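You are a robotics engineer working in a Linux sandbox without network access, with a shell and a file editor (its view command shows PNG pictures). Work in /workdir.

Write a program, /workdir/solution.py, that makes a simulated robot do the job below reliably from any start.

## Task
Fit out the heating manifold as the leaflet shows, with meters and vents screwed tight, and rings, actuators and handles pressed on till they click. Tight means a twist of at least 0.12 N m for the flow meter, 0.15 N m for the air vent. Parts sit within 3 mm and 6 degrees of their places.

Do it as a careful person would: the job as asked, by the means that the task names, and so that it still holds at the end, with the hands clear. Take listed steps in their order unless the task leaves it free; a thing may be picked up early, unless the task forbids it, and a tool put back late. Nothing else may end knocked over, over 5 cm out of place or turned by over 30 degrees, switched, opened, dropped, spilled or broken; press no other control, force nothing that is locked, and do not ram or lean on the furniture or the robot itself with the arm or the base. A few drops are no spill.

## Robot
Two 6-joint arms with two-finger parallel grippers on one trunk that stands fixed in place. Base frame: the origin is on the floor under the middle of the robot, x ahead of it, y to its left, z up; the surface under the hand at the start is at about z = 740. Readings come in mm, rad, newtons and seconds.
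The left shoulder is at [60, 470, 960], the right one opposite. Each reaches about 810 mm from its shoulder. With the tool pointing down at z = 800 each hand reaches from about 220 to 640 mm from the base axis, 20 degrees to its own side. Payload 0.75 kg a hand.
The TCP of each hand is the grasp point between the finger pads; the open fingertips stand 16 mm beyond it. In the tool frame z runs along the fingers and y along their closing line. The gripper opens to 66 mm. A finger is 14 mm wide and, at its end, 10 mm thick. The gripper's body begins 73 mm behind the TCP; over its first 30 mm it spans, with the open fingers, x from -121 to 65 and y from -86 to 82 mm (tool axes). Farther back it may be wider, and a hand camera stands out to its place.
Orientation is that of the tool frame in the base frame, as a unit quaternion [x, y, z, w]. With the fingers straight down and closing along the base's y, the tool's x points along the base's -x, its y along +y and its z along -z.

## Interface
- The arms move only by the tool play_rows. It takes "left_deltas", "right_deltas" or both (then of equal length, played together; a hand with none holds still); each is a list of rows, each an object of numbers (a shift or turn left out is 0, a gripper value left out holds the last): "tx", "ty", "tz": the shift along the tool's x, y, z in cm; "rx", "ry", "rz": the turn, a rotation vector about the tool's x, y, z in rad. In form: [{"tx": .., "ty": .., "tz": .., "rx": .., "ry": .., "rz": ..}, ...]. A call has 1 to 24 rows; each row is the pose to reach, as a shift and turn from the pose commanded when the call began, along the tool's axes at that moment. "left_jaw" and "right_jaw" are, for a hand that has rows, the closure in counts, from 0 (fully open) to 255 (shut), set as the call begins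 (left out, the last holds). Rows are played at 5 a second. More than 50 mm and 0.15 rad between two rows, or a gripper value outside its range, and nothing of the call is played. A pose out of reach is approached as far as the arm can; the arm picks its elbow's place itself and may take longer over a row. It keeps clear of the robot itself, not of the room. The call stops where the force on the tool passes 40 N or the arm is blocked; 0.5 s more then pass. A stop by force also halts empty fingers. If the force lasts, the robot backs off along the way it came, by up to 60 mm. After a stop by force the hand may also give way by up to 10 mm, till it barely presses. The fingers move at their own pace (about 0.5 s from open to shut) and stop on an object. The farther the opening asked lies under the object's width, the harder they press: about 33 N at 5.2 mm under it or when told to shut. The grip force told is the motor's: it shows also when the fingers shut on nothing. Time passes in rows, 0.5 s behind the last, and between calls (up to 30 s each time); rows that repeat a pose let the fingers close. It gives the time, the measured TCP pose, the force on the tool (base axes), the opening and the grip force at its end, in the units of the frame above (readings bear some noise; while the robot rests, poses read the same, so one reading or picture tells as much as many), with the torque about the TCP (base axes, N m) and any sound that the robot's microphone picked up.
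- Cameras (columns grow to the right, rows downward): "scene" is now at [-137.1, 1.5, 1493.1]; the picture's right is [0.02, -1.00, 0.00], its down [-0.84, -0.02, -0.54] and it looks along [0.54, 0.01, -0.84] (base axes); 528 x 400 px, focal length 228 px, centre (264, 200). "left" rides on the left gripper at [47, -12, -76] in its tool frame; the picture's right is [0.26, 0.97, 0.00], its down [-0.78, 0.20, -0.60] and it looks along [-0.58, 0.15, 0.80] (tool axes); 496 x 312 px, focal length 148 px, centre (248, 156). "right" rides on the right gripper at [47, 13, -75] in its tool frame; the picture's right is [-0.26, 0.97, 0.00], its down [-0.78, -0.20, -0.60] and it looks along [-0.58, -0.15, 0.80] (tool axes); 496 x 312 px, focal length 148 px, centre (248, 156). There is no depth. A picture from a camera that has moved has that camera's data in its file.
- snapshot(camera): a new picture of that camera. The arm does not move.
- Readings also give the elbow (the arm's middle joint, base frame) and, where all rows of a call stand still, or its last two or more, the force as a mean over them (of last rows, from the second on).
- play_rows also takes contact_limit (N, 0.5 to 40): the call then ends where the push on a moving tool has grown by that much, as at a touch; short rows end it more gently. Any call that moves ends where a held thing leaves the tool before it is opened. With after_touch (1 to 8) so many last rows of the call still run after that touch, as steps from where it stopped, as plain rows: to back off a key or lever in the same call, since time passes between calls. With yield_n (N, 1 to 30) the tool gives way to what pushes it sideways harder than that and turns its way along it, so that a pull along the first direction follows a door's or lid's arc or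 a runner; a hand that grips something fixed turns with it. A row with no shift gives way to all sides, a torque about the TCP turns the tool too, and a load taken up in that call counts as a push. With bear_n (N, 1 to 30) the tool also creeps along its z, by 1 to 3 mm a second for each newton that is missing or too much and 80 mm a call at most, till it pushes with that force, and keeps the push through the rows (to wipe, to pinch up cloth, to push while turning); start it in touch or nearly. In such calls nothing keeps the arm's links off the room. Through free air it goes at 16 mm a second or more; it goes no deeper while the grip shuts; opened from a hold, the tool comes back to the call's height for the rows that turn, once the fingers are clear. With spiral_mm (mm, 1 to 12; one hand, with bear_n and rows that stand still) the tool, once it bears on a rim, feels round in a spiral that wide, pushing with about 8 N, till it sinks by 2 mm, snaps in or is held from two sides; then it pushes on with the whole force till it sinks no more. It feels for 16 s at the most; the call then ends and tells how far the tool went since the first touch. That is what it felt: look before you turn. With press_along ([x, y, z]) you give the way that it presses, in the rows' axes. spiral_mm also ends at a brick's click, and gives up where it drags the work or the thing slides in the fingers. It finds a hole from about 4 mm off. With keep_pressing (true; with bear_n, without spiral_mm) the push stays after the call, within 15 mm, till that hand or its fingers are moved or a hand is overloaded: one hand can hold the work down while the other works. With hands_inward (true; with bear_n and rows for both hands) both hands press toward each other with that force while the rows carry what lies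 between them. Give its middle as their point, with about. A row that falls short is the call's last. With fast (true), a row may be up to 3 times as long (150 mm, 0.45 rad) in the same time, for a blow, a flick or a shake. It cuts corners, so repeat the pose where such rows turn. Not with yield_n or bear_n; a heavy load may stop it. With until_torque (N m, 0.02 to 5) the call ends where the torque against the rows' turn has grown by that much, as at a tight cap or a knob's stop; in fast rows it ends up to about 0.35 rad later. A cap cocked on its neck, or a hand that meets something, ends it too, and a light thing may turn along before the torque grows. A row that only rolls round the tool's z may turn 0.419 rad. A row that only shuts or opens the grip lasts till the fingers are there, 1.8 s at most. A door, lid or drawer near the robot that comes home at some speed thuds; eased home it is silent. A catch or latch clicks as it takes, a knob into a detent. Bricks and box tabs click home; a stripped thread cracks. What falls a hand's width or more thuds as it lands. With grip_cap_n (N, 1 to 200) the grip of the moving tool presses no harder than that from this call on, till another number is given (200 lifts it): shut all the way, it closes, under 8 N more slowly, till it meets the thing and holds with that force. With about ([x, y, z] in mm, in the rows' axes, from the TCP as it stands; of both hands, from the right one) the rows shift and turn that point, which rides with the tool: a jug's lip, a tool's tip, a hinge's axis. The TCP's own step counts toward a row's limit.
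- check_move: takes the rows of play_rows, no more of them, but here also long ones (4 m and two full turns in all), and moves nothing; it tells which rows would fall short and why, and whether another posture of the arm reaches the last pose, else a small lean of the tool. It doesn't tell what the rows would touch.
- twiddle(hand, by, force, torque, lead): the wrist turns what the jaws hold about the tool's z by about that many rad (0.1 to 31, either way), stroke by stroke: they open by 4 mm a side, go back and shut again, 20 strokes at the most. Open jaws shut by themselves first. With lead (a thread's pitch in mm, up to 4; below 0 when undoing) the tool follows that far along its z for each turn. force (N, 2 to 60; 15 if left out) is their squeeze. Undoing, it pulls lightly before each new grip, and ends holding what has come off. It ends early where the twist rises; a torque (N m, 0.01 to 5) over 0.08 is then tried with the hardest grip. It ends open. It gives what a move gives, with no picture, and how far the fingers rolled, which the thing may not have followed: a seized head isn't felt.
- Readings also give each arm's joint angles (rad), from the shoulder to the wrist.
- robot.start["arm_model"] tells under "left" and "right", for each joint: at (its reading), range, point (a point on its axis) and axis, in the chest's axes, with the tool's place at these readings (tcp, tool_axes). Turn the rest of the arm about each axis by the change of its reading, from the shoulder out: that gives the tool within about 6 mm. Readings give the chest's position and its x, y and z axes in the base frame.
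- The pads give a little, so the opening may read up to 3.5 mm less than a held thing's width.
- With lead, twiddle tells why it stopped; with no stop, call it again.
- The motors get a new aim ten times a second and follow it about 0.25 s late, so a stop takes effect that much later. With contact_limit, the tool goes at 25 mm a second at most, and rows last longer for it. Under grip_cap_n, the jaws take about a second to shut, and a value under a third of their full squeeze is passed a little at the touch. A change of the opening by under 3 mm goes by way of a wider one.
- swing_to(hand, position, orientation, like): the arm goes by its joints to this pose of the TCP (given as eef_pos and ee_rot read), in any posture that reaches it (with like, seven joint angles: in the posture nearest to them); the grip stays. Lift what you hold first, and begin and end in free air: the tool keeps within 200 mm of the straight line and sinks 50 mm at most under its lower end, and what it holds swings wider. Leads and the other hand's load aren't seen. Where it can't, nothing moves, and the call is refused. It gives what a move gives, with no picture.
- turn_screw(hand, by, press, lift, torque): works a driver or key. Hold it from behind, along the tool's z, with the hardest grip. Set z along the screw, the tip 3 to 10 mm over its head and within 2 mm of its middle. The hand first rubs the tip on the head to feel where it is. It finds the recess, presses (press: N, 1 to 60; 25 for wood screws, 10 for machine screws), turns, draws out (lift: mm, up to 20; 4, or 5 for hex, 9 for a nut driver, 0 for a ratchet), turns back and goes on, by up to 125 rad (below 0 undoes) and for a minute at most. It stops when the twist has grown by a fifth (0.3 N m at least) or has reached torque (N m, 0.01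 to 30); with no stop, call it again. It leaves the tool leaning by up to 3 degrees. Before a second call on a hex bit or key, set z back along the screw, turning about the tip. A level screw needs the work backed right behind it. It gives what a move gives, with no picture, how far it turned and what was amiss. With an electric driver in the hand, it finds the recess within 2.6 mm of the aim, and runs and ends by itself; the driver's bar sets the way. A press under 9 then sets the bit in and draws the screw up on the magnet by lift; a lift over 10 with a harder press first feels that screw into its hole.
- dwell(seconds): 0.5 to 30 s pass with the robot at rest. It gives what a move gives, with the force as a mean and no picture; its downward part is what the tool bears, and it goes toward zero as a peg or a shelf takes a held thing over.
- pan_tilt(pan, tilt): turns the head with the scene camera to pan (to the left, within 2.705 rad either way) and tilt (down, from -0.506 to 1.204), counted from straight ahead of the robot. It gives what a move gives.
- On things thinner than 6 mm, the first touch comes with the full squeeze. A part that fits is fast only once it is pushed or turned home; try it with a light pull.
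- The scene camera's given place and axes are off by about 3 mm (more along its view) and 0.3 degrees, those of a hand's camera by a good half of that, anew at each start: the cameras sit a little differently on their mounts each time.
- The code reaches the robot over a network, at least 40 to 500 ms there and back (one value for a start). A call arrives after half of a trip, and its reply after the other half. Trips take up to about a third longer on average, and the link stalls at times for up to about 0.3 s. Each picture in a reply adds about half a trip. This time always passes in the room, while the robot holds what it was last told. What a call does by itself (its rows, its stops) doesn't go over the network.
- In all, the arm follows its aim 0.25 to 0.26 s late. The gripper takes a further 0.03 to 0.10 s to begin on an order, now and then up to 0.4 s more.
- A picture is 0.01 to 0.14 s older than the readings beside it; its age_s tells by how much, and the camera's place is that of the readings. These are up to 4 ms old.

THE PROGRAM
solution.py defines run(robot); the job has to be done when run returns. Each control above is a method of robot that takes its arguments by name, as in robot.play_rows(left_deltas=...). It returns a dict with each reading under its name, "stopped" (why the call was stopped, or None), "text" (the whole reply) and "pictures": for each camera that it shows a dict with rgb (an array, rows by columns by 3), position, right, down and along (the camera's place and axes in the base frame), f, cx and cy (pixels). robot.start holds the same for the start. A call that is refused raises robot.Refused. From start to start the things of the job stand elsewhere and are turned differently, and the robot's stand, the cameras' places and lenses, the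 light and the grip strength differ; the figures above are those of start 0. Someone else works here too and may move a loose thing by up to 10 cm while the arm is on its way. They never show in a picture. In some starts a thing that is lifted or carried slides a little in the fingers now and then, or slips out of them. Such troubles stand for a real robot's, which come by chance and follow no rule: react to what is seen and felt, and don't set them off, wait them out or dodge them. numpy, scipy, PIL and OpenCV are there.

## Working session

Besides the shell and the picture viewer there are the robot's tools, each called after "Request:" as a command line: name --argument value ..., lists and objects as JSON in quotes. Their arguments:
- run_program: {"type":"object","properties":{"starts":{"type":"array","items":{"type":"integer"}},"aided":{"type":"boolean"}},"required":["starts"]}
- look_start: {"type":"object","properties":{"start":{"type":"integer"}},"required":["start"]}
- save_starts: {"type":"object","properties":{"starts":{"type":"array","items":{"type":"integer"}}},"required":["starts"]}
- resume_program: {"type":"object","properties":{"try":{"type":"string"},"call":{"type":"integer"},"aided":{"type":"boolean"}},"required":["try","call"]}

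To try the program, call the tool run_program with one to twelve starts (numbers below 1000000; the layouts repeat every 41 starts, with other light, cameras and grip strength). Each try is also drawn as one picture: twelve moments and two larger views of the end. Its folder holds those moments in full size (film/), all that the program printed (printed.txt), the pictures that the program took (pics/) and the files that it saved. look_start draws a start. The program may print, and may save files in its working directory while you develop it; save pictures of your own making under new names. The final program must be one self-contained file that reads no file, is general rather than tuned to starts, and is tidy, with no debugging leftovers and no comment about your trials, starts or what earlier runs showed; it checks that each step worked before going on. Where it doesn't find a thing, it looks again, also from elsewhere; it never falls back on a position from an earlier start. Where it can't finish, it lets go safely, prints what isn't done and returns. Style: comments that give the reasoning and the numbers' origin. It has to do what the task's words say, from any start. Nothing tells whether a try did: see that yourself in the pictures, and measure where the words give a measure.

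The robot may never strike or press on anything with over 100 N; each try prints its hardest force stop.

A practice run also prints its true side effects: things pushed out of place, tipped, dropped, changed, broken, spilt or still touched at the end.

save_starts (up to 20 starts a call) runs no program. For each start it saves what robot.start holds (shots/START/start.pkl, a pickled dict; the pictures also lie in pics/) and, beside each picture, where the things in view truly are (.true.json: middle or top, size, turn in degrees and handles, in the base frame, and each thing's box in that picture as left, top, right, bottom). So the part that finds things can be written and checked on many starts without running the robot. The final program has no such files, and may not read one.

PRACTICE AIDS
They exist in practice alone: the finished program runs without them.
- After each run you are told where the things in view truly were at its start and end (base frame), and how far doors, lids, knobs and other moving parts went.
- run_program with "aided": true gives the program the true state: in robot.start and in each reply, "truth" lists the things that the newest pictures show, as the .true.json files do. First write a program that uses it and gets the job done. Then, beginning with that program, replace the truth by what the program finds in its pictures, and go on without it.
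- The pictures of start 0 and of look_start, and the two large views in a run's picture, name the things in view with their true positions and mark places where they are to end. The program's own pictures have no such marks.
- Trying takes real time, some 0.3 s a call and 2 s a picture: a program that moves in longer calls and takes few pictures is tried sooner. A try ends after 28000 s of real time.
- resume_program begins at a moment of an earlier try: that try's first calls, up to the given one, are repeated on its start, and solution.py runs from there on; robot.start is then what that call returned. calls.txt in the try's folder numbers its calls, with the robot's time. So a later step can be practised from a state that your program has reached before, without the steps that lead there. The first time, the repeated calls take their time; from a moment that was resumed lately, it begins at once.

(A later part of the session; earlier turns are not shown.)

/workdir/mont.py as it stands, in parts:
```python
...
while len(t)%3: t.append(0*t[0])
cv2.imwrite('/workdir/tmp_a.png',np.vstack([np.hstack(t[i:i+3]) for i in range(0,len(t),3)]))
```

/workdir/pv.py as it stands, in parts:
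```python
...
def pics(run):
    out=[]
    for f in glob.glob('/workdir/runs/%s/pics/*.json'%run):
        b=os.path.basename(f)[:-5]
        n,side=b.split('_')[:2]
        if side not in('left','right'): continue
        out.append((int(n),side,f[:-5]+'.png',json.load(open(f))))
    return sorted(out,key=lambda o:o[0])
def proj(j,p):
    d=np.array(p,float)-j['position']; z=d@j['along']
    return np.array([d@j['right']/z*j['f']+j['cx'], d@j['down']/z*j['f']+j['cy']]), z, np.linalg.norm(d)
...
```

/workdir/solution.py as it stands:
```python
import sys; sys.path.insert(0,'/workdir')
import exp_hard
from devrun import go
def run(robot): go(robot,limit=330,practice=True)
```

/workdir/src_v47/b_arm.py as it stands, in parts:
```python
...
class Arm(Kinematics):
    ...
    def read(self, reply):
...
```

```bash
cd /workdir; cat > endv.py <<'E'
"""top view of the manifold from the last pictures that show it: python endv.py run x y [run x y ...]"""
import sys,pv,numpy as np,cv2
rows=[]
a=sys.argv[1:]
for run,x,y in zip(a[::3],a[1::3],a[2::3]):
    p=np.array([float(x),float(y),840.]); P=pv.pics(run)[-7:]; sel=[]
    for k,side,png,j in P:
        px,z,d=pv.proj(j,p)
        if z>0: sel.append((np.hypot(*(px-[248,110])),k,png))
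    t=[]
    for _,k,png in sorted(sel)[:2]:
        im=cv2.imread(png); cv2.putText(im,'%s #%d'%(run,k),(3,305),0,.5,(0,0,255),1); t.append(im)
    f=cv2.imread('/workdir/runs/%s/film.png'%run)[600:,640:]
    t.append(cv2.resize(f,(499,312),interpolation=cv2.INTER_AREA)); rows.append(np.hstack(t))
cv2.imwrite('/workdir/tmp_a.png',np.vstack(rows))
E
python endv.py 048_start1031 385 -190 048_start1032 400 -290 048_start1033 500 -290 048_start1034 415 -210; cmp solution.py runs/048_start1031/solution.py && echo same
```

```text
same
```

View /workdir/tmp_a.png

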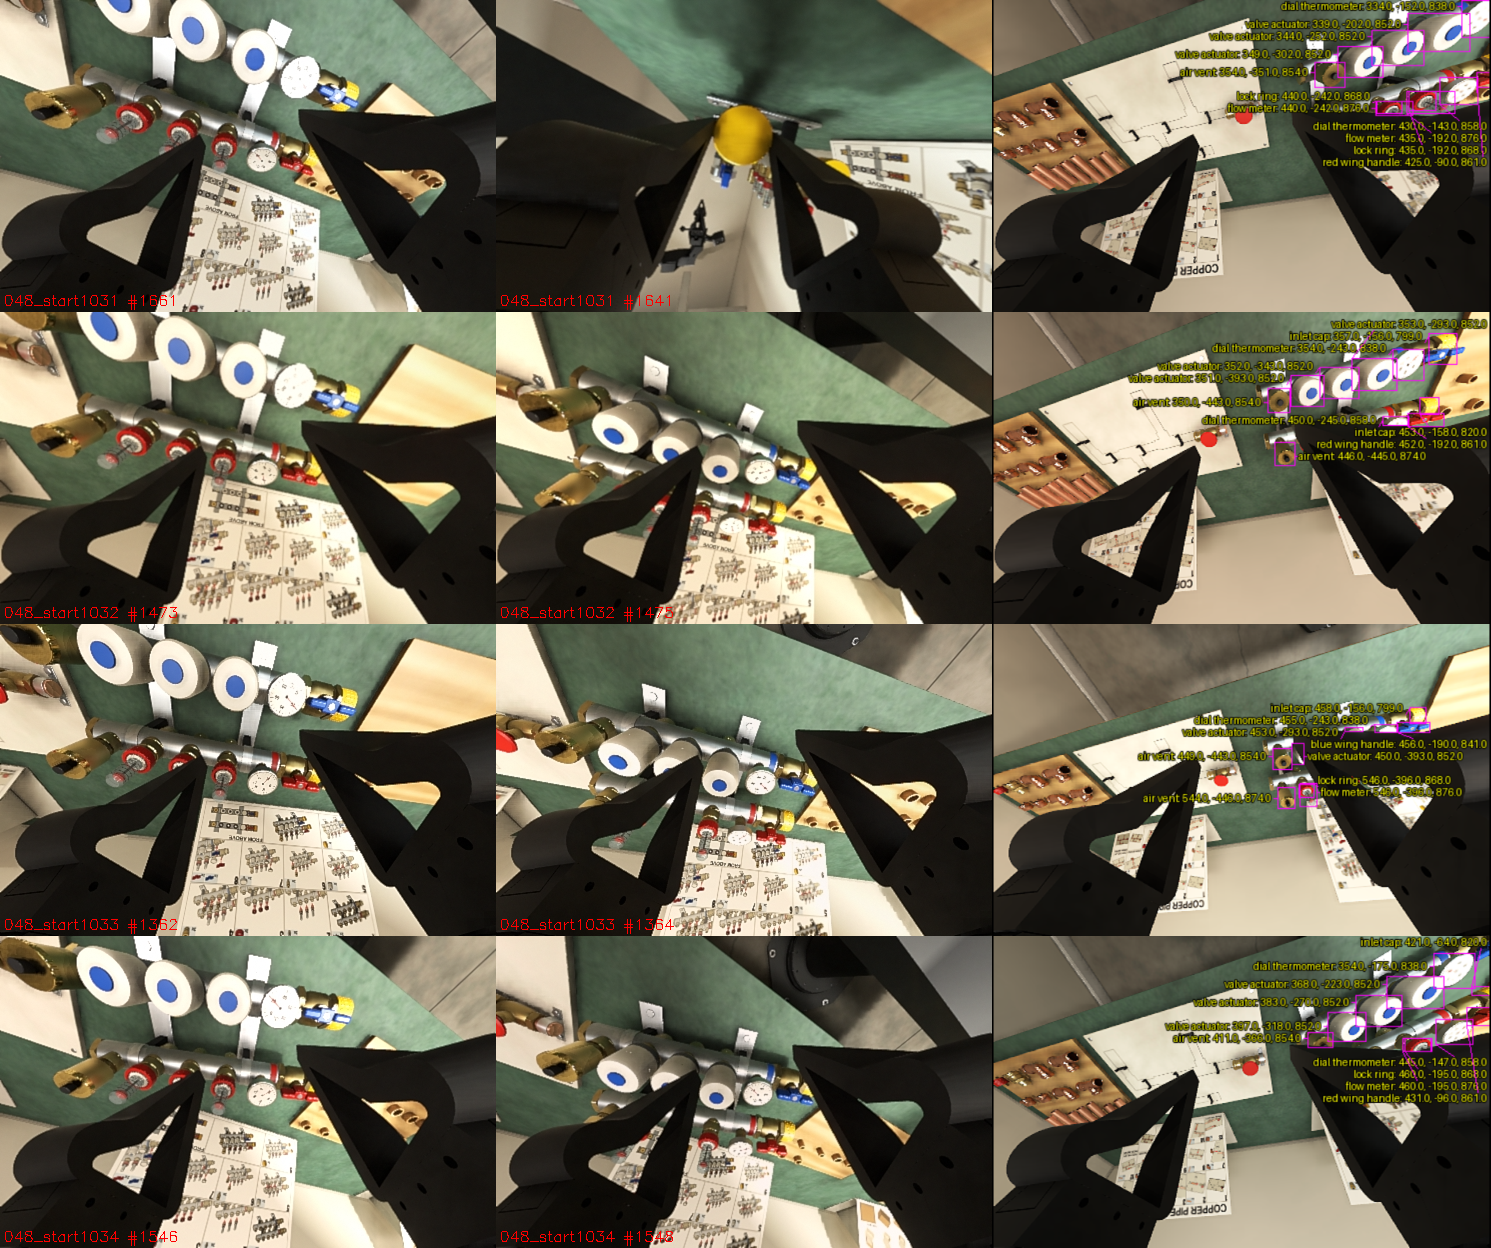

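Request:
run_program --starts '[1035,1036,1037,1038,1039,1040]'

```text
start 1035: the program ran to its end; ended at 2271 s after 1344 calls; force stops 0; side effects: none; picture: runs/049_start1035/film.png
truly, at the start (base frame, mm): valve insert middle [300.0, 167.0, 755.0], turned 178.0 degrees; valve insert middle [376.0, 242.0, 769.0], turned 115.0 degrees; valve insert middle [532.0, 134.0, 769.0], turned -124.0 degrees; dial thermometer middle [408.0, 331.0, 752.0], turned 127.0 degrees; inlet cap middle [364.0, -58.0, 750.0], turned 141.0 degrees; dial thermometer middle [455.0, 205.0, 771.0], turned -155.0 degrees; inlet cap middle [545.0, -47.0, 750.0], turned 83.0 degrees; flow meter middle [495.0, 48.0, 764.0], turned -139.0 degrees; lock ring middle [637.0, 209.0, 746.0], turned 77.0 degrees; valve actuator middle [461.0, 383.0, 760.0], turned 172.0 degrees; flow meter middle [606.0, 336.0, 776.0], turned -35.0 degrees; lock ring middle [510.0, 70.0, 760.0], turned 3.0 degrees; valve actuator middle [522.0, 219.0, 780.0], turned 103.0 degrees; flow meter middle [350.0, 375.0, 776.0], turned 113.0 degrees; lock ring middle [310.0, 70.0, 754.0], turned 2.0 degrees; valve actuator middle [405.0, 98.0, 780.0], turned 129.0 degrees
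truly, at the end (base frame, mm): dial thermometer middle [365.0, -224.0, 838.0], turned -15.0 degrees; inlet cap middle [440.0, -117.0, 819.0], turned 13.0 degrees; dial thermometer middle [458.0, -203.0, 858.0], turned -153.0 degrees; inlet cap middle [346.0, -139.0, 799.0], turned 13.0 degrees; flow meter middle [470.0, -252.0, 876.0], turned -54.0 degrees; lock ring middle [470.0, -252.0, 868.0], turned 79.0 degrees; valve actuator middle [376.0, -273.0, 852.0], turned 1.0 degrees; flow meter middle [491.0, -350.0, 876.0], turned -22.0 degrees; lock ring middle [480.0, -301.0, 868.0], turned 136.0 degrees; valve actuator middle [387.0, -322.0, 852.0], turned 116.0 degrees; flow meter middle [480.0, -301.0, 876.0], turned 96.0 degrees; lock ring middle [491.0, -350.0, 868.0], turned -19.0 degrees; valve actuator middle [398.0, -371.0, 852.0], turned 142.0 degrees; air vent middle [408.0, -420.0, 854.0], turned -149.0 degrees; red wing handle middle [447.0, -152.0, 861.0], turned -77.0 degrees; air vent middle [502.0, -399.0, 874.0], turned -169.0 degrees
1.  73. 760.]
lock ring on the red bar at 0: the right arm goes for the lock ring at [348.   6. 760.]
lock ring on the red bar at -50: the left arm goes for the lock ring at [638. 213. 746.]
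lock ring on the red bar at -50: the right arm goes for the lock ring at [348.   6. 760.]
valve insert on the blue bar at 50: the left arm goes for the valve insert at [377. 244. 770.]
valve insert on the blue bar at 50: the right arm goes for the valve insert at [348.   6. 770.]
valve insert on the blue bar at 0: the left arm goes for the valve insert at [533. 137. 769.]
valve insert on the blue bar at 0: the right arm goes for the valve insert at [348.   6. 770.]
valve insert on the blue bar at -50: the left arm goes for the valve insert at [301. 169. 756.]
valve insert on the blue bar at -50: the right arm goes for the valve insert at [348.   6. 770.]
actuator on the blue bar at 50: the right arm goes for the actuator at [406. 100. 780.]
actuator on the blue bar at 0: the left arm goes for the actuator at [523. 222. 780.]
actuator on the blue bar at 0: the right arm goes for the actuator at [376.  90. 780.]
actuator on the blue bar at -50: the left arm goes for the actuator at [461. 385. 760.]
actuator on the blue bar at -50: the right arm goes for the actuator at [420. -54. 766.]
air vent on the red bar at 100: the right arm goes for the air vent at [305. -26. 773.]
air vent on the blue bar at 100: the right arm goes for the air vent at [381. 178. 788.]
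thermometer on the red bar at -100: the left arm goes for the thermometer at [456. 208. 771.]
thermometer on the red bar at -100: the right arm goes for the thermometer at [372.  86. 771.]
thermometer on the blue bar at -100: the left arm goes for the thermometer at [408. 334. 753.]
thermometer on the blue bar at -100: the right arm goes for the thermometer at [420. -54. 757.]
blue handle on the blue bar at -153: the right arm goes for the blue handle at [470.  -2. 764.]
blue handle on the blue bar at -153: the right arm goes for the blue handle at [360.  70. 764.]
red handle on the red bar at -153: the right arm goes for the red handle at [399.  18. 764.]
inlet cap on the red bar at -187: the left arm goes for the inlet cap at [367. -55. 750.]
inlet cap on the blue bar at -187: the right arm goes for the inlet cap at [547. -44. 750.]
inlet cap on the blue bar at -187: the right arm goes for the inlet cap at [547. -44. 750.]
inlet cap on the blue bar at -187: the right arm goes for the inlet cap at [380.  74. 764.]

start 1036: the program ran to its end; ended at 2535 s after 1288 calls; force stops 0; side effects: none; picture: runs/049_start1036/film.png
truly, at the start (base frame, mm): valve insert middle [447.0, -53.0, 755.0], turned 61.0 degrees; valve insert middle [290.0, -36.0, 755.0], turned -71.0 degrees; valve insert middle [545.0, 196.0, 769.0], turned -157.0 degrees; dial thermometer middle [650.0, 285.0, 757.0], turned 106.0 degrees; inlet cap middle [341.0, -85.0, 750.0], turned -29.0 degrees; dial thermometer middle [563.0, -51.0, 757.0], turned -96.0 degrees; inlet cap middle [306.0, 35.0, 758.0], turned -91.0 degrees; flow meter middle [341.0, 226.0, 764.0], turned 89.0 degrees; lock ring middle [304.0, 180.0, 746.0], turned -139.0 degrees; valve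 actuator middle [581.0, 345.0, 760.0], turned -18.0 degrees; flow meter middle [636.0, 223.0, 750.0], turned 88.0 degrees; lock ring middle [380.0, 333.0, 746.0], turned 151.0 degrees; valve actuator middle [488.0, 342.0, 766.0], turned 92.0 degrees; flow meter middle [454.0, 196.0, 790.0], turned -95.0 degrees; lock ring middle [299.0, 292.0, 746.0], turned -62.0 degrees; valve actuator middle [554.0, 133.0, 780.0], turned -90.0 degrees
truly, at the end (base frame, mm): dial thermometer middle [500.0, -193.0, 858.0], turned 95.0 degrees; inlet cap middle [405.0, -104.0, 800.0], turned 0.0 degrees; dial thermometer middle [405.0, -192.0, 838.0], turned 172.0 degrees; inlet cap middle [501.0, -103.0, 820.0], turned 180.0 degrees; flow meter middle [500.0, -293.0, 876.0], turned 4.0 degrees; lock ring middle [500.0, -293.0, 868.0], turned -160.0 degrees; valve actuator middle [404.0, -242.0, 852.0], turned 22.0 degrees; flow meter middle [500.0, -243.0, 876.0], turned 20.0 degrees; lock ring middle [500.0, -243.0, 868.0], turned 130.0 degrees; valve actuator middle [404.0, -342.0, 852.0], turned 92.0 degrees; flow meter middle [500.0, -343.0, 876.0], turned -96.0 degrees; lock ring middle [500.0, -343.0, 868.0], turned -81.0 degrees; valve actuator middle [404.0, -292.0, 852.0], turned -5.0 degrees; air vent middle [499.0, -393.0, 874.0], turned -8.0 degrees; red wing handle middle [501.0, -140.0, 861.0], turned -90.0 degrees; air vent middle [403.0, -392.0, 854.0], turned 108.0 degrees
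 10. 760.]
lock ring on the red bar at 0: the left arm goes for the lock ring at [304. 181. 747.]
lock ring on the red bar at 0: the right arm goes for the lock ring at [360.  10. 760.]
lock ring on the red bar at -50: the left arm goes for the lock ring at [437. 347. 746.]
lock ring on the red bar at -50: the right arm goes for the lock ring at [360.  10. 760.]
valve insert on the blue bar at 50: the right arm goes for the valve insert at [290. -36. 756.]
valve insert on the blue bar at 0: the right arm goes for the valve insert at [447. -52. 756.]
valve insert on the blue bar at -50: the left arm goes for the valve insert at [545. 196. 770.]
valve insert on the blue bar at -50: the right arm goes for the valve insert at [360.  10. 770.]
actuator on the blue bar at 50: the left arm goes for the actuator at [488. 342. 766.]
actuator on the blue bar at 50: the right arm goes for the actuator at [360.  10. 780.]
actuator on the blue bar at 0: the left arm goes for the actuator at [554. 133. 780.]
actuator on the blue bar at 0: the right arm goes for the actuator at [360.  10. 780.]
actuator on the blue bar at -50: the left arm goes for the actuator at [581. 345. 760.]
there is no room for the hand
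actuator on the blue bar at -50: the left arm goes for the actuator at [580. 344. 760.]
actuator on the blue bar at -50: the right arm goes for the actuator at [376.  82. 780.]
air vent on the red bar at 100: the right arm goes for the air vent at [516.  78. 787.]
air vent on the blue bar at 100: the left arm goes for the air vent at [468. 245. 788.]
air vent on the blue bar at 100: the right arm goes for the air vent at [360.  10. 788.]
thermometer on the red bar at -100: the left arm goes for the thermometer at [650. 285. 757.]
thermometer on the red bar at -100: the right arm goes for the thermometer at [360.  10. 771.]
thermometer on the blue bar at -100: the left arm goes for the thermometer at [563. -51. 757.]
thermometer on the blue bar at -100: the right arm goes for the thermometer at [384.  94. 767.]
blue handle on the blue bar at -153: the right arm goes for the blue handle at [304.  86. 754.]
red handle on the red bar at -153: the right arm goes for the red handle at [399.  13. 764.]
inlet cap on the red bar at -187: the right arm goes for the inlet cap at [307.  36. 758.]
inlet cap on the blue bar at -187: the left arm goes for the inlet cap at [341. -84. 750.]
inlet cap on the blue bar at -187: the right arm goes for the inlet cap at [380.  38. 773.]

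start 1037: the program ran to its end; ended at 3535 s after 1854 calls; force stops 1, the hardest at 41 N; side effects: none; picture: runs/049_start1037/film.png
truly, at the start (base frame, mm): valve insert middle [542.0, 332.0, 755.0], turned 48.0 degrees; valve insert middle [363.0, 391.0, 751.0], turned 83.0 degrees; valve insert middle [290.0, 209.0, 755.0], turned 130.0 degrees; dial thermometer middle [509.0, -43.0, 757.0], turned 92.0 degrees; inlet cap middle [310.0, -54.0, 750.0], turned 34.0 degrees; dial thermometer middle [460.0, 282.0, 771.0], turned -127.0 degrees; inlet cap middle [406.0, 65.0, 764.0], turned -141.0 degrees; flow meter middle [626.0, 184.0, 776.0], turned -79.0 degrees; lock ring middle [310.0, 270.0, 754.0], turned 56.0 degrees; valve actuator middle [564.0, 280.0, 780.0], turned -94.0 degrees; flow meter middle [395.0, 267.0, 790.0], turned -4.0 degrees; lock ring middle [455.0, 179.0, 760.0], turned -142.0 degrees; valve actuator middle [535.0, 119.0, 780.0], turned -172.0 degrees; flow meter middle [321.0, 349.0, 776.0], turned -104.0 degrees; lock ring middle [652.0, 236.0, 746.0], turned -38.0 degrees; valve actuator middle [423.0, 358.0, 766.0], turned -140.0 degrees
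truly, at the end (base frame, mm): dial thermometer middle [502.0, -199.0, 858.0], turned 60.0 degrees; inlet cap middle [409.0, -107.0, 800.0], turned -2.0 degrees; dial thermometer middle [405.0, -194.0, 838.0], turned 171.0 degrees; inlet cap middle [505.0, -110.0, 820.0], turned -3.0 degrees; flow meter middle [499.0, -248.0, 876.0], turned -82.0 degrees; lock ring middle [499.0, -248.0, 868.0], turned 98.0 degrees; valve actuator middle [401.0, -294.0, 852.0], turned -117.0 degrees; flow meter middle [495.0, -348.0, 876.0], turned -8.0 degrees; lock ring middle [495.0, -348.0, 868.0], turned -154.0 degrees; valve actuator middle [403.0, -244.0, 852.0], turned 165.0 degrees; flow meter middle [497.0, -298.0, 876.0], turned -97.0 degrees; lock ring middle [497.0, -298.0, 868.0], turned -41.0 degrees; valve actuator middle [399.0, -344.0, 852.0], turned -143.0 degrees; air vent middle [396.0, -394.0, 854.0], turned 135.0 degrees; red wing handle middle [504.0, -146.0, 861.0], turned -92.0 degrees; air vent middle [492.0, -398.0, 874.0], turned 131.0 degrees
 14. 780.]
actuator on the blue bar at 0: the left arm goes for the actuator at [567. 278. 780.]
actuator on the blue bar at 0: the right arm goes for the actuator at [364.  14. 780.]
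actuator on the blue bar at -50: the left arm goes for the actuator at [536. 117. 780.]
actuator on the blue bar at -50: the right arm goes for the actuator at [364.  14. 780.]
air vent on the red bar at 100: the right arm goes for the air vent at [568. -49. 773.]
the air vent on the red bar at 100 stuck 15 mm short
the air vent on the red bar at 100 stuck 4 mm short
air vent on the red bar at 100: the right arm goes for the air vent at [401. -60. 773.]
air vent on the blue bar at 100: the right arm goes for the air vent at [345. 167. 787.]
thermometer on the red bar at -100: the right arm goes for the thermometer at [509. -45. 757.]
thermometer on the blue bar at -100: the left arm goes for the thermometer at [462. 280. 771.]
thermometer on the blue bar at -100: the right arm goes for the thermometer at [364.  14. 771.]
blue handle on the blue bar at -153: the right arm goes for the blue handle at [302.  24. 753.]
red handle on the red bar at -153: the right arm goes for the red handle at [351.  96. 764.]
inlet cap on the red bar at -187: the left arm goes for the inlet cap at [407.  63. 764.]
the inlet cap on the red bar at -187 stuck 16 mm short
the inlet cap on the red bar at -187 stuck 17 mm short
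inlet cap on the red bar at -187: the left arm goes for the inlet cap at [417. 380. 750.]
the inlet cap on the red bar at -187 stuck 13 mm short
the inlet cap on the red bar at -187 stuck 14 mm short
inlet cap on the red bar at -187: the left arm goes for the inlet cap at [383.  70. 773.]
inlet cap on the red bar at -187: the right arm goes for the inlet cap at [380.  34. 773.]
the inlet cap isn't where it was
inlet cap on the red bar at -187: the right arm goes for the inlet cap at [395.  28. 773.]
inlet cap on the blue bar at -187: the left arm goes for the inlet cap at [311. -55. 750.]
the inlet cap on the blue bar at -187 stuck 16 mm short
the inlet cap on the blue bar at -187 stuck 16 mm short
inlet cap on the blue bar at -187: the left arm goes for the inlet cap at [415. 379. 750.]
the inlet cap on the blue bar at -187 stuck 11 mm short
the inlet cap on the blue bar at -187 stuck 16 mm short
inlet cap on the blue bar at -187: the left arm goes for the inlet cap at [417. 378. 750.]
inlet cap on the blue bar at -187: the right arm goes for the inlet cap at [380.  70. 764.]

start 1038: the program ran to its end; ended at 2291 s after 1341 calls; force stops 0; side effects: none; picture: runs/049_start1038/film.png
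truly, at the start (base frame, mm): valve insert middle [392.0, 114.0, 769.0], turned -126.0 degrees; valve insert middle [463.0, 224.0, 769.0], turned -108.0 degrees; valve insert middle [429.0, 345.0, 755.0], turned -152.0 degrees; dial thermometer middle [305.0, -66.0, 757.0], turned -69.0 degrees; inlet cap middle [457.0, 95.0, 764.0], turned -106.0 degrees; dial thermometer middle [303.0, 103.0, 757.0], turned 45.0 degrees; inlet cap middle [486.0, -42.0, 757.0], turned 2.0 degrees; flow meter middle [340.0, 366.0, 776.0], turned 10.0 degrees; lock ring middle [377.0, 302.0, 760.0], turned 9.0 degrees; valve actuator middle [371.0, 26.0, 780.0], turned 143.0 degrees; flow meter middle [617.0, 247.0, 776.0], turned -45.0 degrees; lock ring middle [476.0, 379.0, 746.0], turned -85.0 degrees; valve actuator middle [389.0, -48.0, 766.0], turned 141.0 degrees; flow meter middle [633.0, 299.0, 776.0], turned -116.0 degrees; lock ring middle [414.0, 192.0, 760.0], turned -65.0 degrees; valve actuator middle [547.0, -57.0, 766.0], turned 20.0 degrees
truly, at the end (base frame, mm): dial thermometer middle [501.0, -194.0, 858.0], turned -71.0 degrees; inlet cap middle [406.0, -105.0, 800.0], turned -1.0 degrees; dial thermometer middle [405.0, -192.0, 838.0], turned 104.0 degrees; inlet cap middle [502.0, -107.0, 820.0], turned 179.0 degrees; flow meter middle [500.0, -244.0, 876.0], turned -70.0 degrees; lock ring middle [499.0, -294.0, 868.0], turned -62.0 degrees; valve actuator middle [403.0, -292.0, 852.0], turned 140.0 degrees; flow meter middle [499.0, -294.0, 876.0], turned -46.0 degrees; lock ring middle [498.0, -344.0, 868.0], turned -7.0 degrees; valve actuator middle [402.0, -342.0, 852.0], turned 139.0 degrees; flow meter middle [498.0, -344.0, 876.0], turned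 -148.0 degrees; lock ring middle [500.0, -244.0, 868.0], turned -105.0 degrees; valve actuator middle [404.0, -242.0, 852.0], turned 69.0 degrees; air vent middle [401.0, -392.0, 854.0], turned -80.0 degrees; red wing handle middle [501.0, -141.0, 861.0], turned -91.0 degrees; air vent middle [497.0, -394.0, 874.0], turned 112.0 degrees
ing at [473. 378. 746.]
lock ring on the red bar at 50: the right arm goes for the lock ring at [432.  34. 760.]
lock ring on the red bar at 0: the left arm goes for the lock ring at [373. 302. 760.]
lock ring on the red bar at 0: the right arm goes for the lock ring at [432.  34. 760.]
lock ring on the red bar at -50: the left arm goes for the lock ring at [410. 192. 761.]
lock ring on the red bar at -50: the right arm goes for the lock ring at [432.  38. 760.]
valve insert on the blue bar at 50: the left arm goes for the valve insert at [387. 114. 770.]
valve insert on the blue bar at 50: the right arm goes for the valve insert at [280. -22. 756.]
valve insert on the blue bar at 0: the left arm goes for the valve insert at [425. 344. 755.]
valve insert on the blue bar at 0: the right arm goes for the valve insert at [280. -22. 756.]
valve insert on the blue bar at -50: the left arm goes for the valve insert at [459. 223. 769.]
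valve insert on the blue bar at -50: the right arm goes for the valve insert at [280. -22. 756.]
actuator on the blue bar at 50: the right arm goes for the actuator at [383. -48. 766.]
actuator on the blue bar at 0: the right arm goes for the actuator at [365.  26. 780.]
actuator on the blue bar at -50: the right arm goes for the actuator at [540. -58. 766.]
air vent on the red bar at 100: the left arm goes for the air vent at [369. 247. 787.]
air vent on the red bar at 100: the right arm goes for the air vent at [372.  34. 788.]
air vent on the blue bar at 100: the left arm goes for the air vent at [559. 116. 788.]
air vent on the blue bar at 100: the right arm goes for the air vent at [376.  38. 788.]
thermometer on the red bar at -100: the right arm goes for the thermometer at [299. -66. 757.]
thermometer on the blue bar at -100: the right arm goes for the thermometer at [298. 104. 757.]
blue handle on the blue bar at -153: the left arm goes for the blue handle at [295.  25. 747.]
blue handle on the blue bar at -153: the left arm goes for the blue handle at [376.  38. 760.]
blue handle on the blue bar at -153: the right arm goes for the blue handle at [376.  34. 764.]
red handle on the red bar at -153: the left arm goes for the red handle at [553. 215. 764.]
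red handle on the red bar at -153: the right arm goes for the red handle at [376.  38. 764.]
inlet cap on the red bar at -187: the left arm goes for the inlet cap at [480. -42. 757.]
inlet cap on the blue bar at -187: the right arm goes for the inlet cap at [452.  95. 764.]

start 1039: the program ran to its end; ended at 2488 s after 1391 calls; force stops 0; side effects: none; picture: runs/049_start1039/film.png
truly, at the start (base frame, mm): valve insert middle [445.0, 41.0, 769.0], turned 38.0 degrees; valve insert middle [367.0, 18.0, 769.0], turned -152.0 degrees; valve insert middle [331.0, 299.0, 769.0], turned 116.0 degrees; dial thermometer middle [607.0, 289.0, 757.0], turned -4.0 degrees; inlet cap middle [414.0, 90.0, 764.0], turned -90.0 degrees; dial thermometer middle [435.0, 232.0, 771.0], turned 172.0 degrees; inlet cap middle [523.0, 287.0, 764.0], turned 37.0 degrees; flow meter middle [459.0, 162.0, 790.0], turned 13.0 degrees; lock ring middle [362.0, 243.0, 760.0], turned -54.0 degrees; valve actuator middle [505.0, 375.0, 766.0], turned -117.0 degrees; flow meter middle [357.0, 172.0, 790.0], turned -106.0 degrees; lock ring middle [342.0, 364.0, 746.0], turned -175.0 degrees; valve actuator middle [635.0, 183.0, 760.0], turned 93.0 degrees; flow meter middle [565.0, 116.0, 790.0], turned -177.0 degrees; lock ring middle [296.0, 233.0, 746.0], turned -117.0 degrees; valve actuator middle [428.0, 377.0, 766.0], turned -93.0 degrees
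truly, at the end (base frame, mm): dial thermometer middle [405.0, -194.0, 838.0], turned 110.0 degrees; inlet cap middle [503.0, -108.0, 819.0], turned 179.0 degrees; dial thermometer middle [502.0, -196.0, 858.0], turned -152.0 degrees; inlet cap middle [408.0, -107.0, 800.0], turned 179.0 degrees; flow meter middle [499.0, -296.0, 876.0], turned -64.0 degrees; lock ring middle [498.0, -346.0, 868.0], turned -116.0 degrees; valve actuator middle [402.0, -344.0, 852.0], turned -119.0 degrees; flow meter middle [498.0, -346.0, 876.0], turned -107.0 degrees; lock ring middle [499.0, -296.0, 868.0], turned 83.0 degrees; valve actuator middle [404.0, -244.0, 852.0], turned 72.0 degrees; flow meter middle [500.0, -246.0, 876.0], turned 60.0 degrees; lock ring middle [500.0, -246.0, 868.0], turned 61.0 degrees; valve actuator middle [403.0, -294.0, 852.0], turned -34.0 degrees; air vent middle [497.0, -396.0, 874.0], turned 174.0 degrees; red wing handle middle [503.0, -143.0, 861.0], turned 88.0 degrees; air vent middle [401.0, -394.0, 854.0], turned -83.0 degrees
he blue bar at 0: the left arm goes for the valve insert at [447.  38. 770.]
valve insert on the blue bar at 0: the right arm goes for the valve insert at [344.  10. 770.]
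valve insert on the blue bar at -50: the left arm goes for the valve insert at [346.  92. 770.]
valve insert on the blue bar at -50: the right arm goes for the valve insert at [372.  30. 770.]
actuator on the blue bar at 50: the left arm goes for the actuator at [509. 371. 766.]
actuator on the blue bar at 50: the right arm goes for the actuator at [372.  30. 780.]
actuator on the blue bar at 0: the left arm goes for the actuator at [432. 374. 766.]
actuator on the blue bar at 0: the right arm goes for the actuator at [372.  30. 780.]
actuator on the blue bar at -50: the left arm goes for the thermometer at [610. 285. 757.]
no actuator could be got at
actuator on the blue bar at -50: the left arm goes for the actuator at [636. 179. 760.]
actuator on the blue bar at -50: the right arm goes for the actuator at [372.  30. 774.]
air vent on the red bar at 100: the right arm goes for the air vent at [491. -63. 773.]
air vent on the blue bar at 100: the right arm goes for the air vent at [582.  -2. 787.]
thermometer on the red bar at -100: the left arm goes for the thermometer at [439. 230. 771.]
thermometer on the red bar at -100: the right arm goes for the thermometer at [376.  26. 771.]
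thermometer on the blue bar at -100: the left arm goes for the thermometer at [414. 376. 757.]
there is no room for the hand
thermometer on the blue bar at -100: the left arm goes for the thermometer at [417. 367. 757.]
the thermometer isn't where it was
thermometer on the blue bar at -100: the left arm goes for the thermometer at [410. 381. 757.]
thermometer on the blue bar at -100: the right arm goes for the thermometer at [372.  30. 771.]
blue handle on the blue bar at -153: the right arm goes for the blue handle at [350. -41. 754.]
red handle on the red bar at -153: the left arm goes for the red handle at [308.  49. 747.]
looking for a missing red handle
red handle on the red bar at -153: the left arm goes for the red handle at [292.  76. 747.]
red handle on the red bar at -153: the left arm goes for the red handle at [380. 378. 746.]
red handle on the red bar at -153: the right arm goes for the red handle at [372.  26. 764.]
inlet cap on the red bar at -187: the left arm goes for the inlet cap at [416.  87. 764.]
inlet cap on the blue bar at -187: the left arm goes for the inlet cap at [526. 284. 764.]

start 1040: the program ran to its end; ended at 2732 s after 1492 calls; force stops 0; side effects: none; picture: runs/049_start1040/film.png
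truly, at the start (base frame, mm): valve insert middle [469.0, 365.0, 755.0], turned -155.0 degrees; valve insert middle [332.0, 85.0, 769.0], turned -121.0 degrees; valve insert middle [374.0, -40.0, 755.0], turned -41.0 degrees; dial thermometer middle [475.0, 152.0, 771.0], turned 72.0 degrees; inlet cap middle [579.0, 146.0, 764.0], turned -179.0 degrees; dial thermometer middle [482.0, -70.0, 757.0], turned 79.0 degrees; inlet cap middle [319.0, -29.0, 758.0], turned -33.0 degrees; flow meter middle [349.0, 329.0, 776.0], turned -8.0 degrees; lock ring middle [390.0, 107.0, 760.0], turned -64.0 degrees; valve actuator middle [565.0, 311.0, 780.0], turned 13.0 degrees; flow meter middle [304.0, 166.0, 776.0], turned 151.0 degrees; lock ring middle [303.0, 257.0, 746.0], turned -124.0 degrees; valve actuator middle [628.0, 337.0, 766.0], turned -5.0 degrees; flow meter middle [576.0, -64.0, 776.0], turned 57.0 degrees; lock ring middle [400.0, 324.0, 754.0], turned 2.0 degrees; valve actuator middle [550.0, 372.0, 766.0], turned 7.0 degrees
truly, at the end (base frame, mm): dial thermometer middle [501.0, -193.0, 858.0], turned 71.0 degrees; inlet cap middle [405.0, -106.0, 799.0], turned 0.0 degrees; dial thermometer middle [404.0, -193.0, 838.0], turned 112.0 degrees; inlet cap middle [501.0, -106.0, 819.0], turned 180.0 degrees; flow meter middle [500.0, -243.0, 876.0], turned -9.0 degrees; lock ring middle [500.0, -343.0, 868.0], turned -64.0 degrees; valve actuator middle [404.0, -343.0, 852.0], turned 12.0 degrees; flow meter middle [500.0, -293.0, 876.0], turned -61.0 degrees; valve actuator middle [404.0, -243.0, 852.0], turned 44.0 degrees; flow meter middle [500.0, -343.0, 876.0], turned 97.0 degrees; lock ring middle [500.0, -243.0, 868.0], turned -40.0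 degrees; valve actuator middle [404.0, -293.0, 852.0], turned 77.0 degrees; air vent middle [403.0, -393.0, 854.0], turned -33.0 degrees; red wing handle middle [501.0, -140.0, 861.0], turned 90.0 degrees; air vent middle [499.0, -393.0, 874.0], turned -91.0 degrees; blue wing handle middle [405.0, -140.0, 841.0], turned -90.0 degrees
or on the blue bar at 0: the left arm goes for the actuator at [549. 366. 766.]
actuator on the blue bar at 0: the right arm goes for the actuator at [380.  30. 780.]
actuator on the blue bar at -50: the left arm goes for the actuator at [627. 330. 766.]
actuator on the blue bar at -50: the right arm goes for the actuator at [380.  30. 780.]
air vent on the red bar at 100: the right arm goes for the air vent at [552.  -1. 789.]
air vent on the blue bar at 100: the left arm goes for the air vent at [524. 220. 788.]
air vent on the blue bar at 100: the right arm goes for the air vent at [380.  30. 788.]
thermometer on the red bar at -100: the left arm goes for the thermometer at [472. 147. 771.]
thermometer on the red bar at -100: the right arm goes for the thermometer at [380.  30. 771.]
thermometer on the blue bar at -100: the left arm goes for the thermometer at [477. -75. 757.]
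thermometer on the blue bar at -100: the right arm goes for the thermometer at [412.  66. 773.]
blue handle on the blue bar at -153: the right arm goes for the blue handle at [295.  32. 750.]
the fingers closed to 20 mm on the blue handle, not to 14
blue handle on the blue bar at -153: the left arm goes for the blue handle at [295.  35. 750.]
the fingers closed to 21 mm on the blue handle, not to 14
blue handle on the blue bar at -153: the right arm goes for the blue handle at [292.  36. 747.]
blue handle on the blue bar at -153: the left arm goes for the blue handle at [368.  14. 760.]
blue handle on the blue bar at -153: the right arm goes for the blue handle at [412.  30. 760.]
blue handle on the blue bar at -153: the right arm goes for the blue handle at [412.  30. 764.]
red handle on the red bar at -153: the left arm goes for the red handle at [634. 196. 751.]
red handle on the red bar at -153: the left arm goes for the red handle at [412. 374. 750.]
red handle on the red bar at -153: the right arm goes for the red handle at [376.  30. 764.]
inlet cap on the red bar at -187: the left arm goes for the inlet cap at [314. -32. 758.]
inlet cap on the blue bar at -187: the left arm goes for the inlet cap at [576. 139. 764.]
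there is no room for the hand
inlet cap on the blue bar at -187: the left arm goes for the inlet cap at [576. 139. 764.]
there is no room for the hand
inlet cap on the blue bar at -187: the left arm goes for the inlet cap at [577. 139. 764.]
there is no room for the hand
inlet cap on the blue bar at -187: the left arm goes for the inlet cap at [576. 139. 764.]
```

```bash
cd /workdir && ls -la solution.py && ls runs | tail -14 && python endv.py 049_start1035 425 -260 049_start1036 452 -240 049_start1037 450 -245 && cp tmp_a.png tmp_end1.png && python endv.py 049_start1038 452 -243 049_start1039 452 -243 049_start1040 452 -243 && cp tmp_a.png tmp_end2.png
```

```text
-rw-r--r-- 1 agent agent 592320 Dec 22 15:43 solution.py
045_start1063
045_start1064
046_start1030
046_start405
048_start1031
048_start1032
048_start1033
048_start1034
049_start1035
049_start1036
049_start1037
049_start1038
049_start1039
049_start1040
```

```bash
cd /workdir && for d in runs/048_* runs/049_*; do echo "=== $d"; grep -a -v "arm goes for" $d/printed.txt | cut -c1-170 | sort | uniq -c | sort -rn | head -30; done
```

```text
=== runs/048_start1031
      3 the thermometer isn't where it was
      3 looking for a missing thermometer
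      2 the valve insert slipped out
      2 looking for a missing valve insert
      1 the inlet cap isn't where it was
      1 the blue handle slipped out
      1 something is in the way of the flow meter on the red bar at -50
      1 looking for a missing blue handle
      1 calibration: 3551 pairs agree, to 0.44 mm
=== runs/048_start1032
      1 there is no room for the hand
      1 the lock ring isn't where it was
      1 the inlet cap isn't where it was
      1 looking for a missing lock ring
      1 calibration: 3143 pairs agree, to 0.41 mm
=== runs/048_start1033
      1 calibration: 2530 pairs agree, to 0.40 mm
=== runs/048_start1034
      2 no thermometer could be got at
      1 there is no room for the hand
      1 the thermometer isn't where it was
      1 the flow meter isn't where it was
      1 looking for a missing thermometer
      1 calibration: 3144 pairs agree, to 0.38 mm
=== runs/049_start1035
      1 the flow meter on the red bar at -50 stuck 9 mm short
      1 looking for a missing flow meter
      1 calibration: 3273 pairs agree, to 0.42 mm
=== runs/049_start1036
      2 looking for a missing lock ring
      1 there is no room for the hand
      1 the lock ring slipped out
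      1 the lock ring isn't where it was
      1 the flow meter on the red bar at 0 stuck 9 mm short
      1 the flow meter on the red bar at 0 stuck 12 mm short
      1 calibration: 3213 pairs agree, to 0.45 mm
=== runs/049_start1037
      3 the inlet cap on the blue bar at -187 stuck 16 mm short
      3 the flow meter isn't where it was
      1 the inlet cap on the red bar at -187 stuck 17 mm short
      1 the inlet cap on the red bar at -187 stuck 16 mm short
      1 the inlet cap on the red bar at -187 stuck 14 mm short
      1 the inlet cap on the red bar at -187 stuck 13 mm short
      1 the inlet cap on the blue bar at -187 stuck 11 mm short
      1 the inlet cap isn't where it was
      1 the fingers met something on their way to the valve insert
      1 the air vent on the red bar at 100 stuck 4 mm short
      1 the air vent on the red bar at 100 stuck 15 mm short
      1 calibration: 3399 pairs agree, to 0.43 mm
=== runs/049_start1038
      1 calibration: 3123 pairs agree, to 0.46 mm
=== runs/049_start1039
      1 there is no room for the hand
      1 the valve insert slipped out
      1 the valve insert isn't where it was
      1 the thermometer isn't where it was
      1 no actuator could be got at
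      1 looking for a missing valve insert
      1 looking for a missing red handle
      1 calibration: 3174 pairs agree, to 0.44 mm
=== runs/049_start1040
      3 there is no room for the hand
      1 the flow meter isn't where it was
      1 the fingers closed to 21 mm on the blue handle, not to 14
      1 the fingers closed to 20 mm on the blue handle, not to 14
      1 calibration: 2903 pairs agree, to 0.42 mm
```

View /workdir/tmp_end1.png

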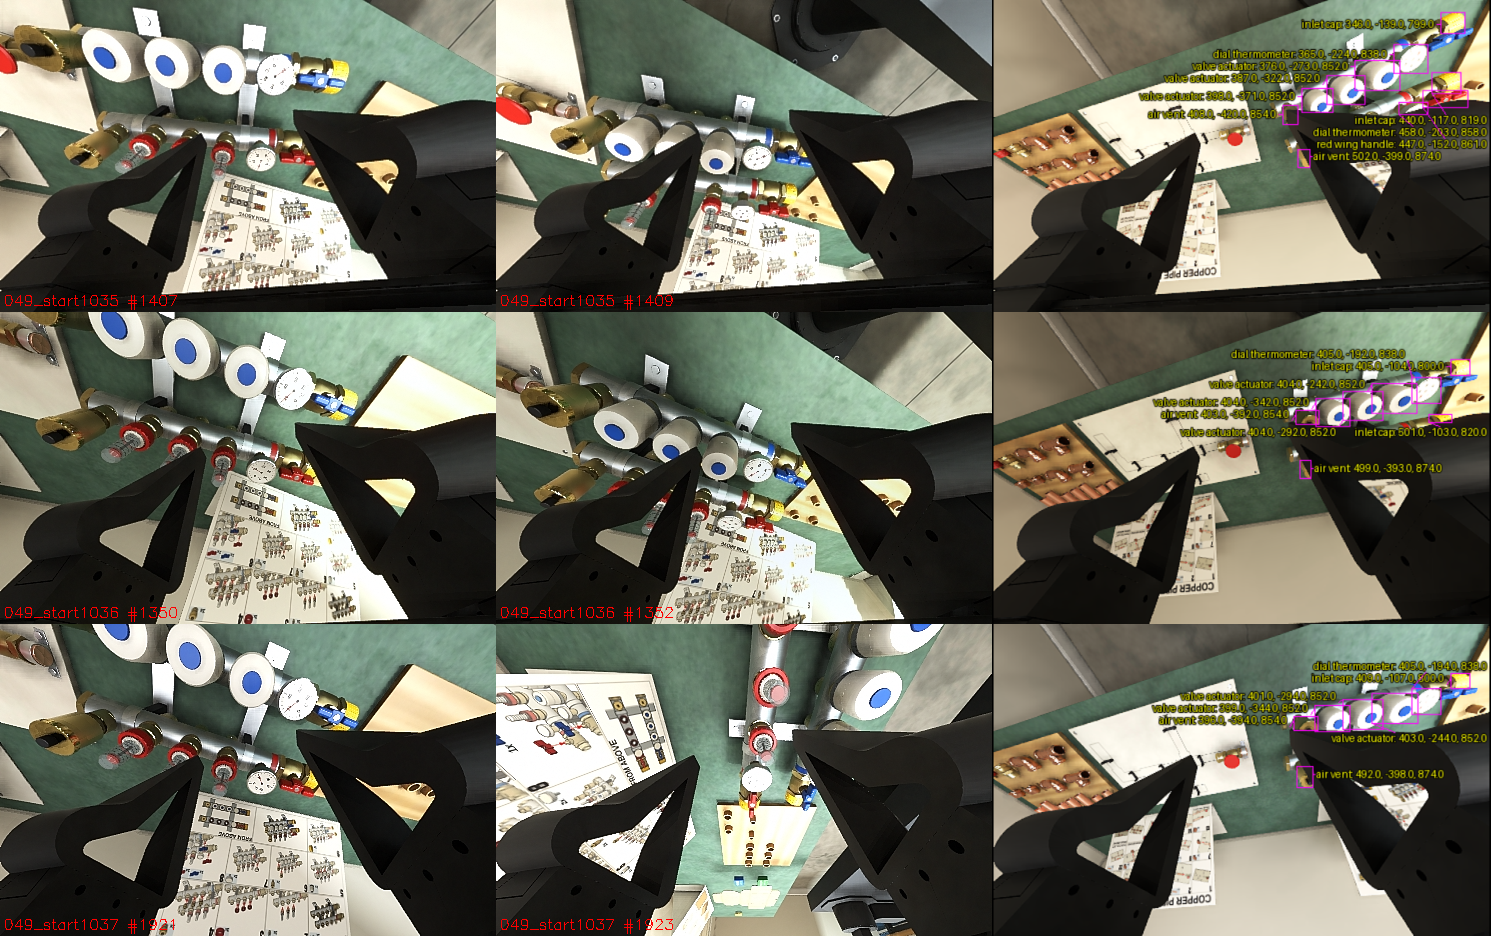

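View /workdir/tmp_end2.png

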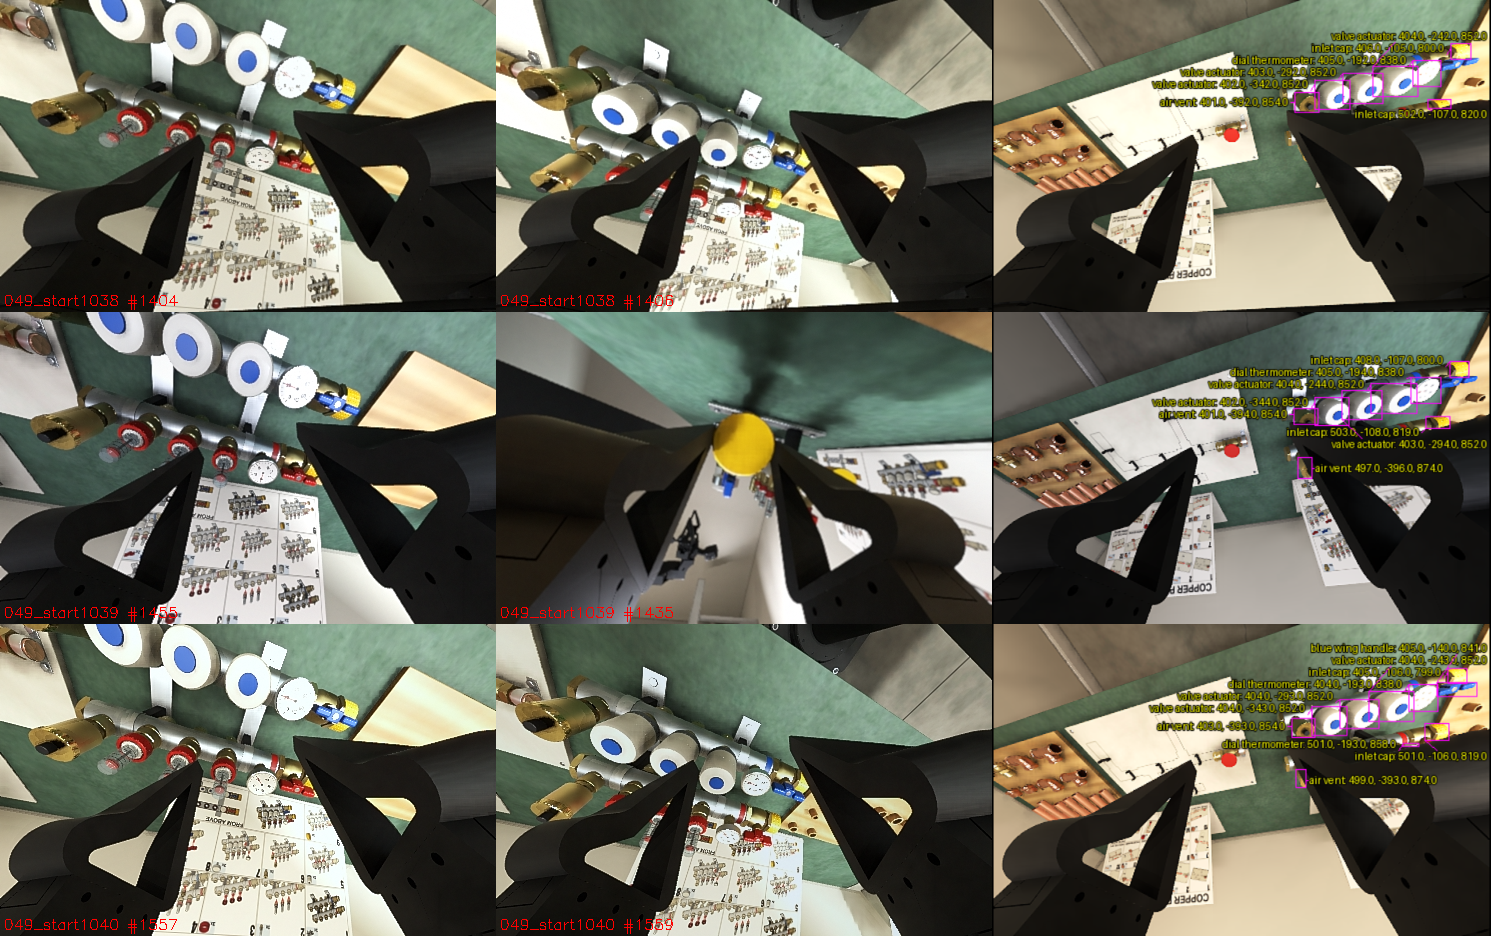

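```bash
cd /workdir && python -c "
import ast
s=open('solution.py').read(); t=ast.parse(s)
print('parses;', len(s.splitlines()),'lines; run defined:', any(isinstance(n,ast.FunctionDef) and n.name=='run' for n in t.body))
"; grep -nE "(^|[^_a-zA-Z.])open\(|imread|imwrite|pickle|np\.save|\"truth\"|'truth'" solution.py | cut -c1-160 | head; grep -nE "^(import|from) " solution.py; md5sum solution.py; for d in runs/048_start1031 runs/049_start1040; do ls $d; md5sum $d/solution.py 2>/dev/null; done; echo slips: $(cat runs/048_*/printed.txt runs/049_*/printed.txt | grep -a -c "slipped out") stuck: $(cat runs/048_*/printed.txt runs/049_*/printed.txt | grep -a -c "stuck") notdone: $(cat runs/048_*/printed.txt runs/049_*/printed.txt | grep -a -i -c "not done")
```

```text
parses; 6058 lines; run defined: True
11:import base64
12:import itertools
13:import re
14:import zlib
16:import cv2
17:import numpy as np
18:from scipy.optimize import least_squares
19:from scipy.spatial.transform import Rotation
dbf3b5f6666c097a9730c6e5ec555283  solution.py
calls.txt
film
film.png
pics
printed.txt
solution.py
dbf3b5f6666c097a9730c6e5ec555283  runs/048_start1031/solution.py
calls.txt
film
film.png
pics
printed.txt
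solution.py
dbf3b5f6666c097a9730c6e5ec555283  runs/049_start1040/solution.py
slips: 5 stuck: 13 notdone: 0
```

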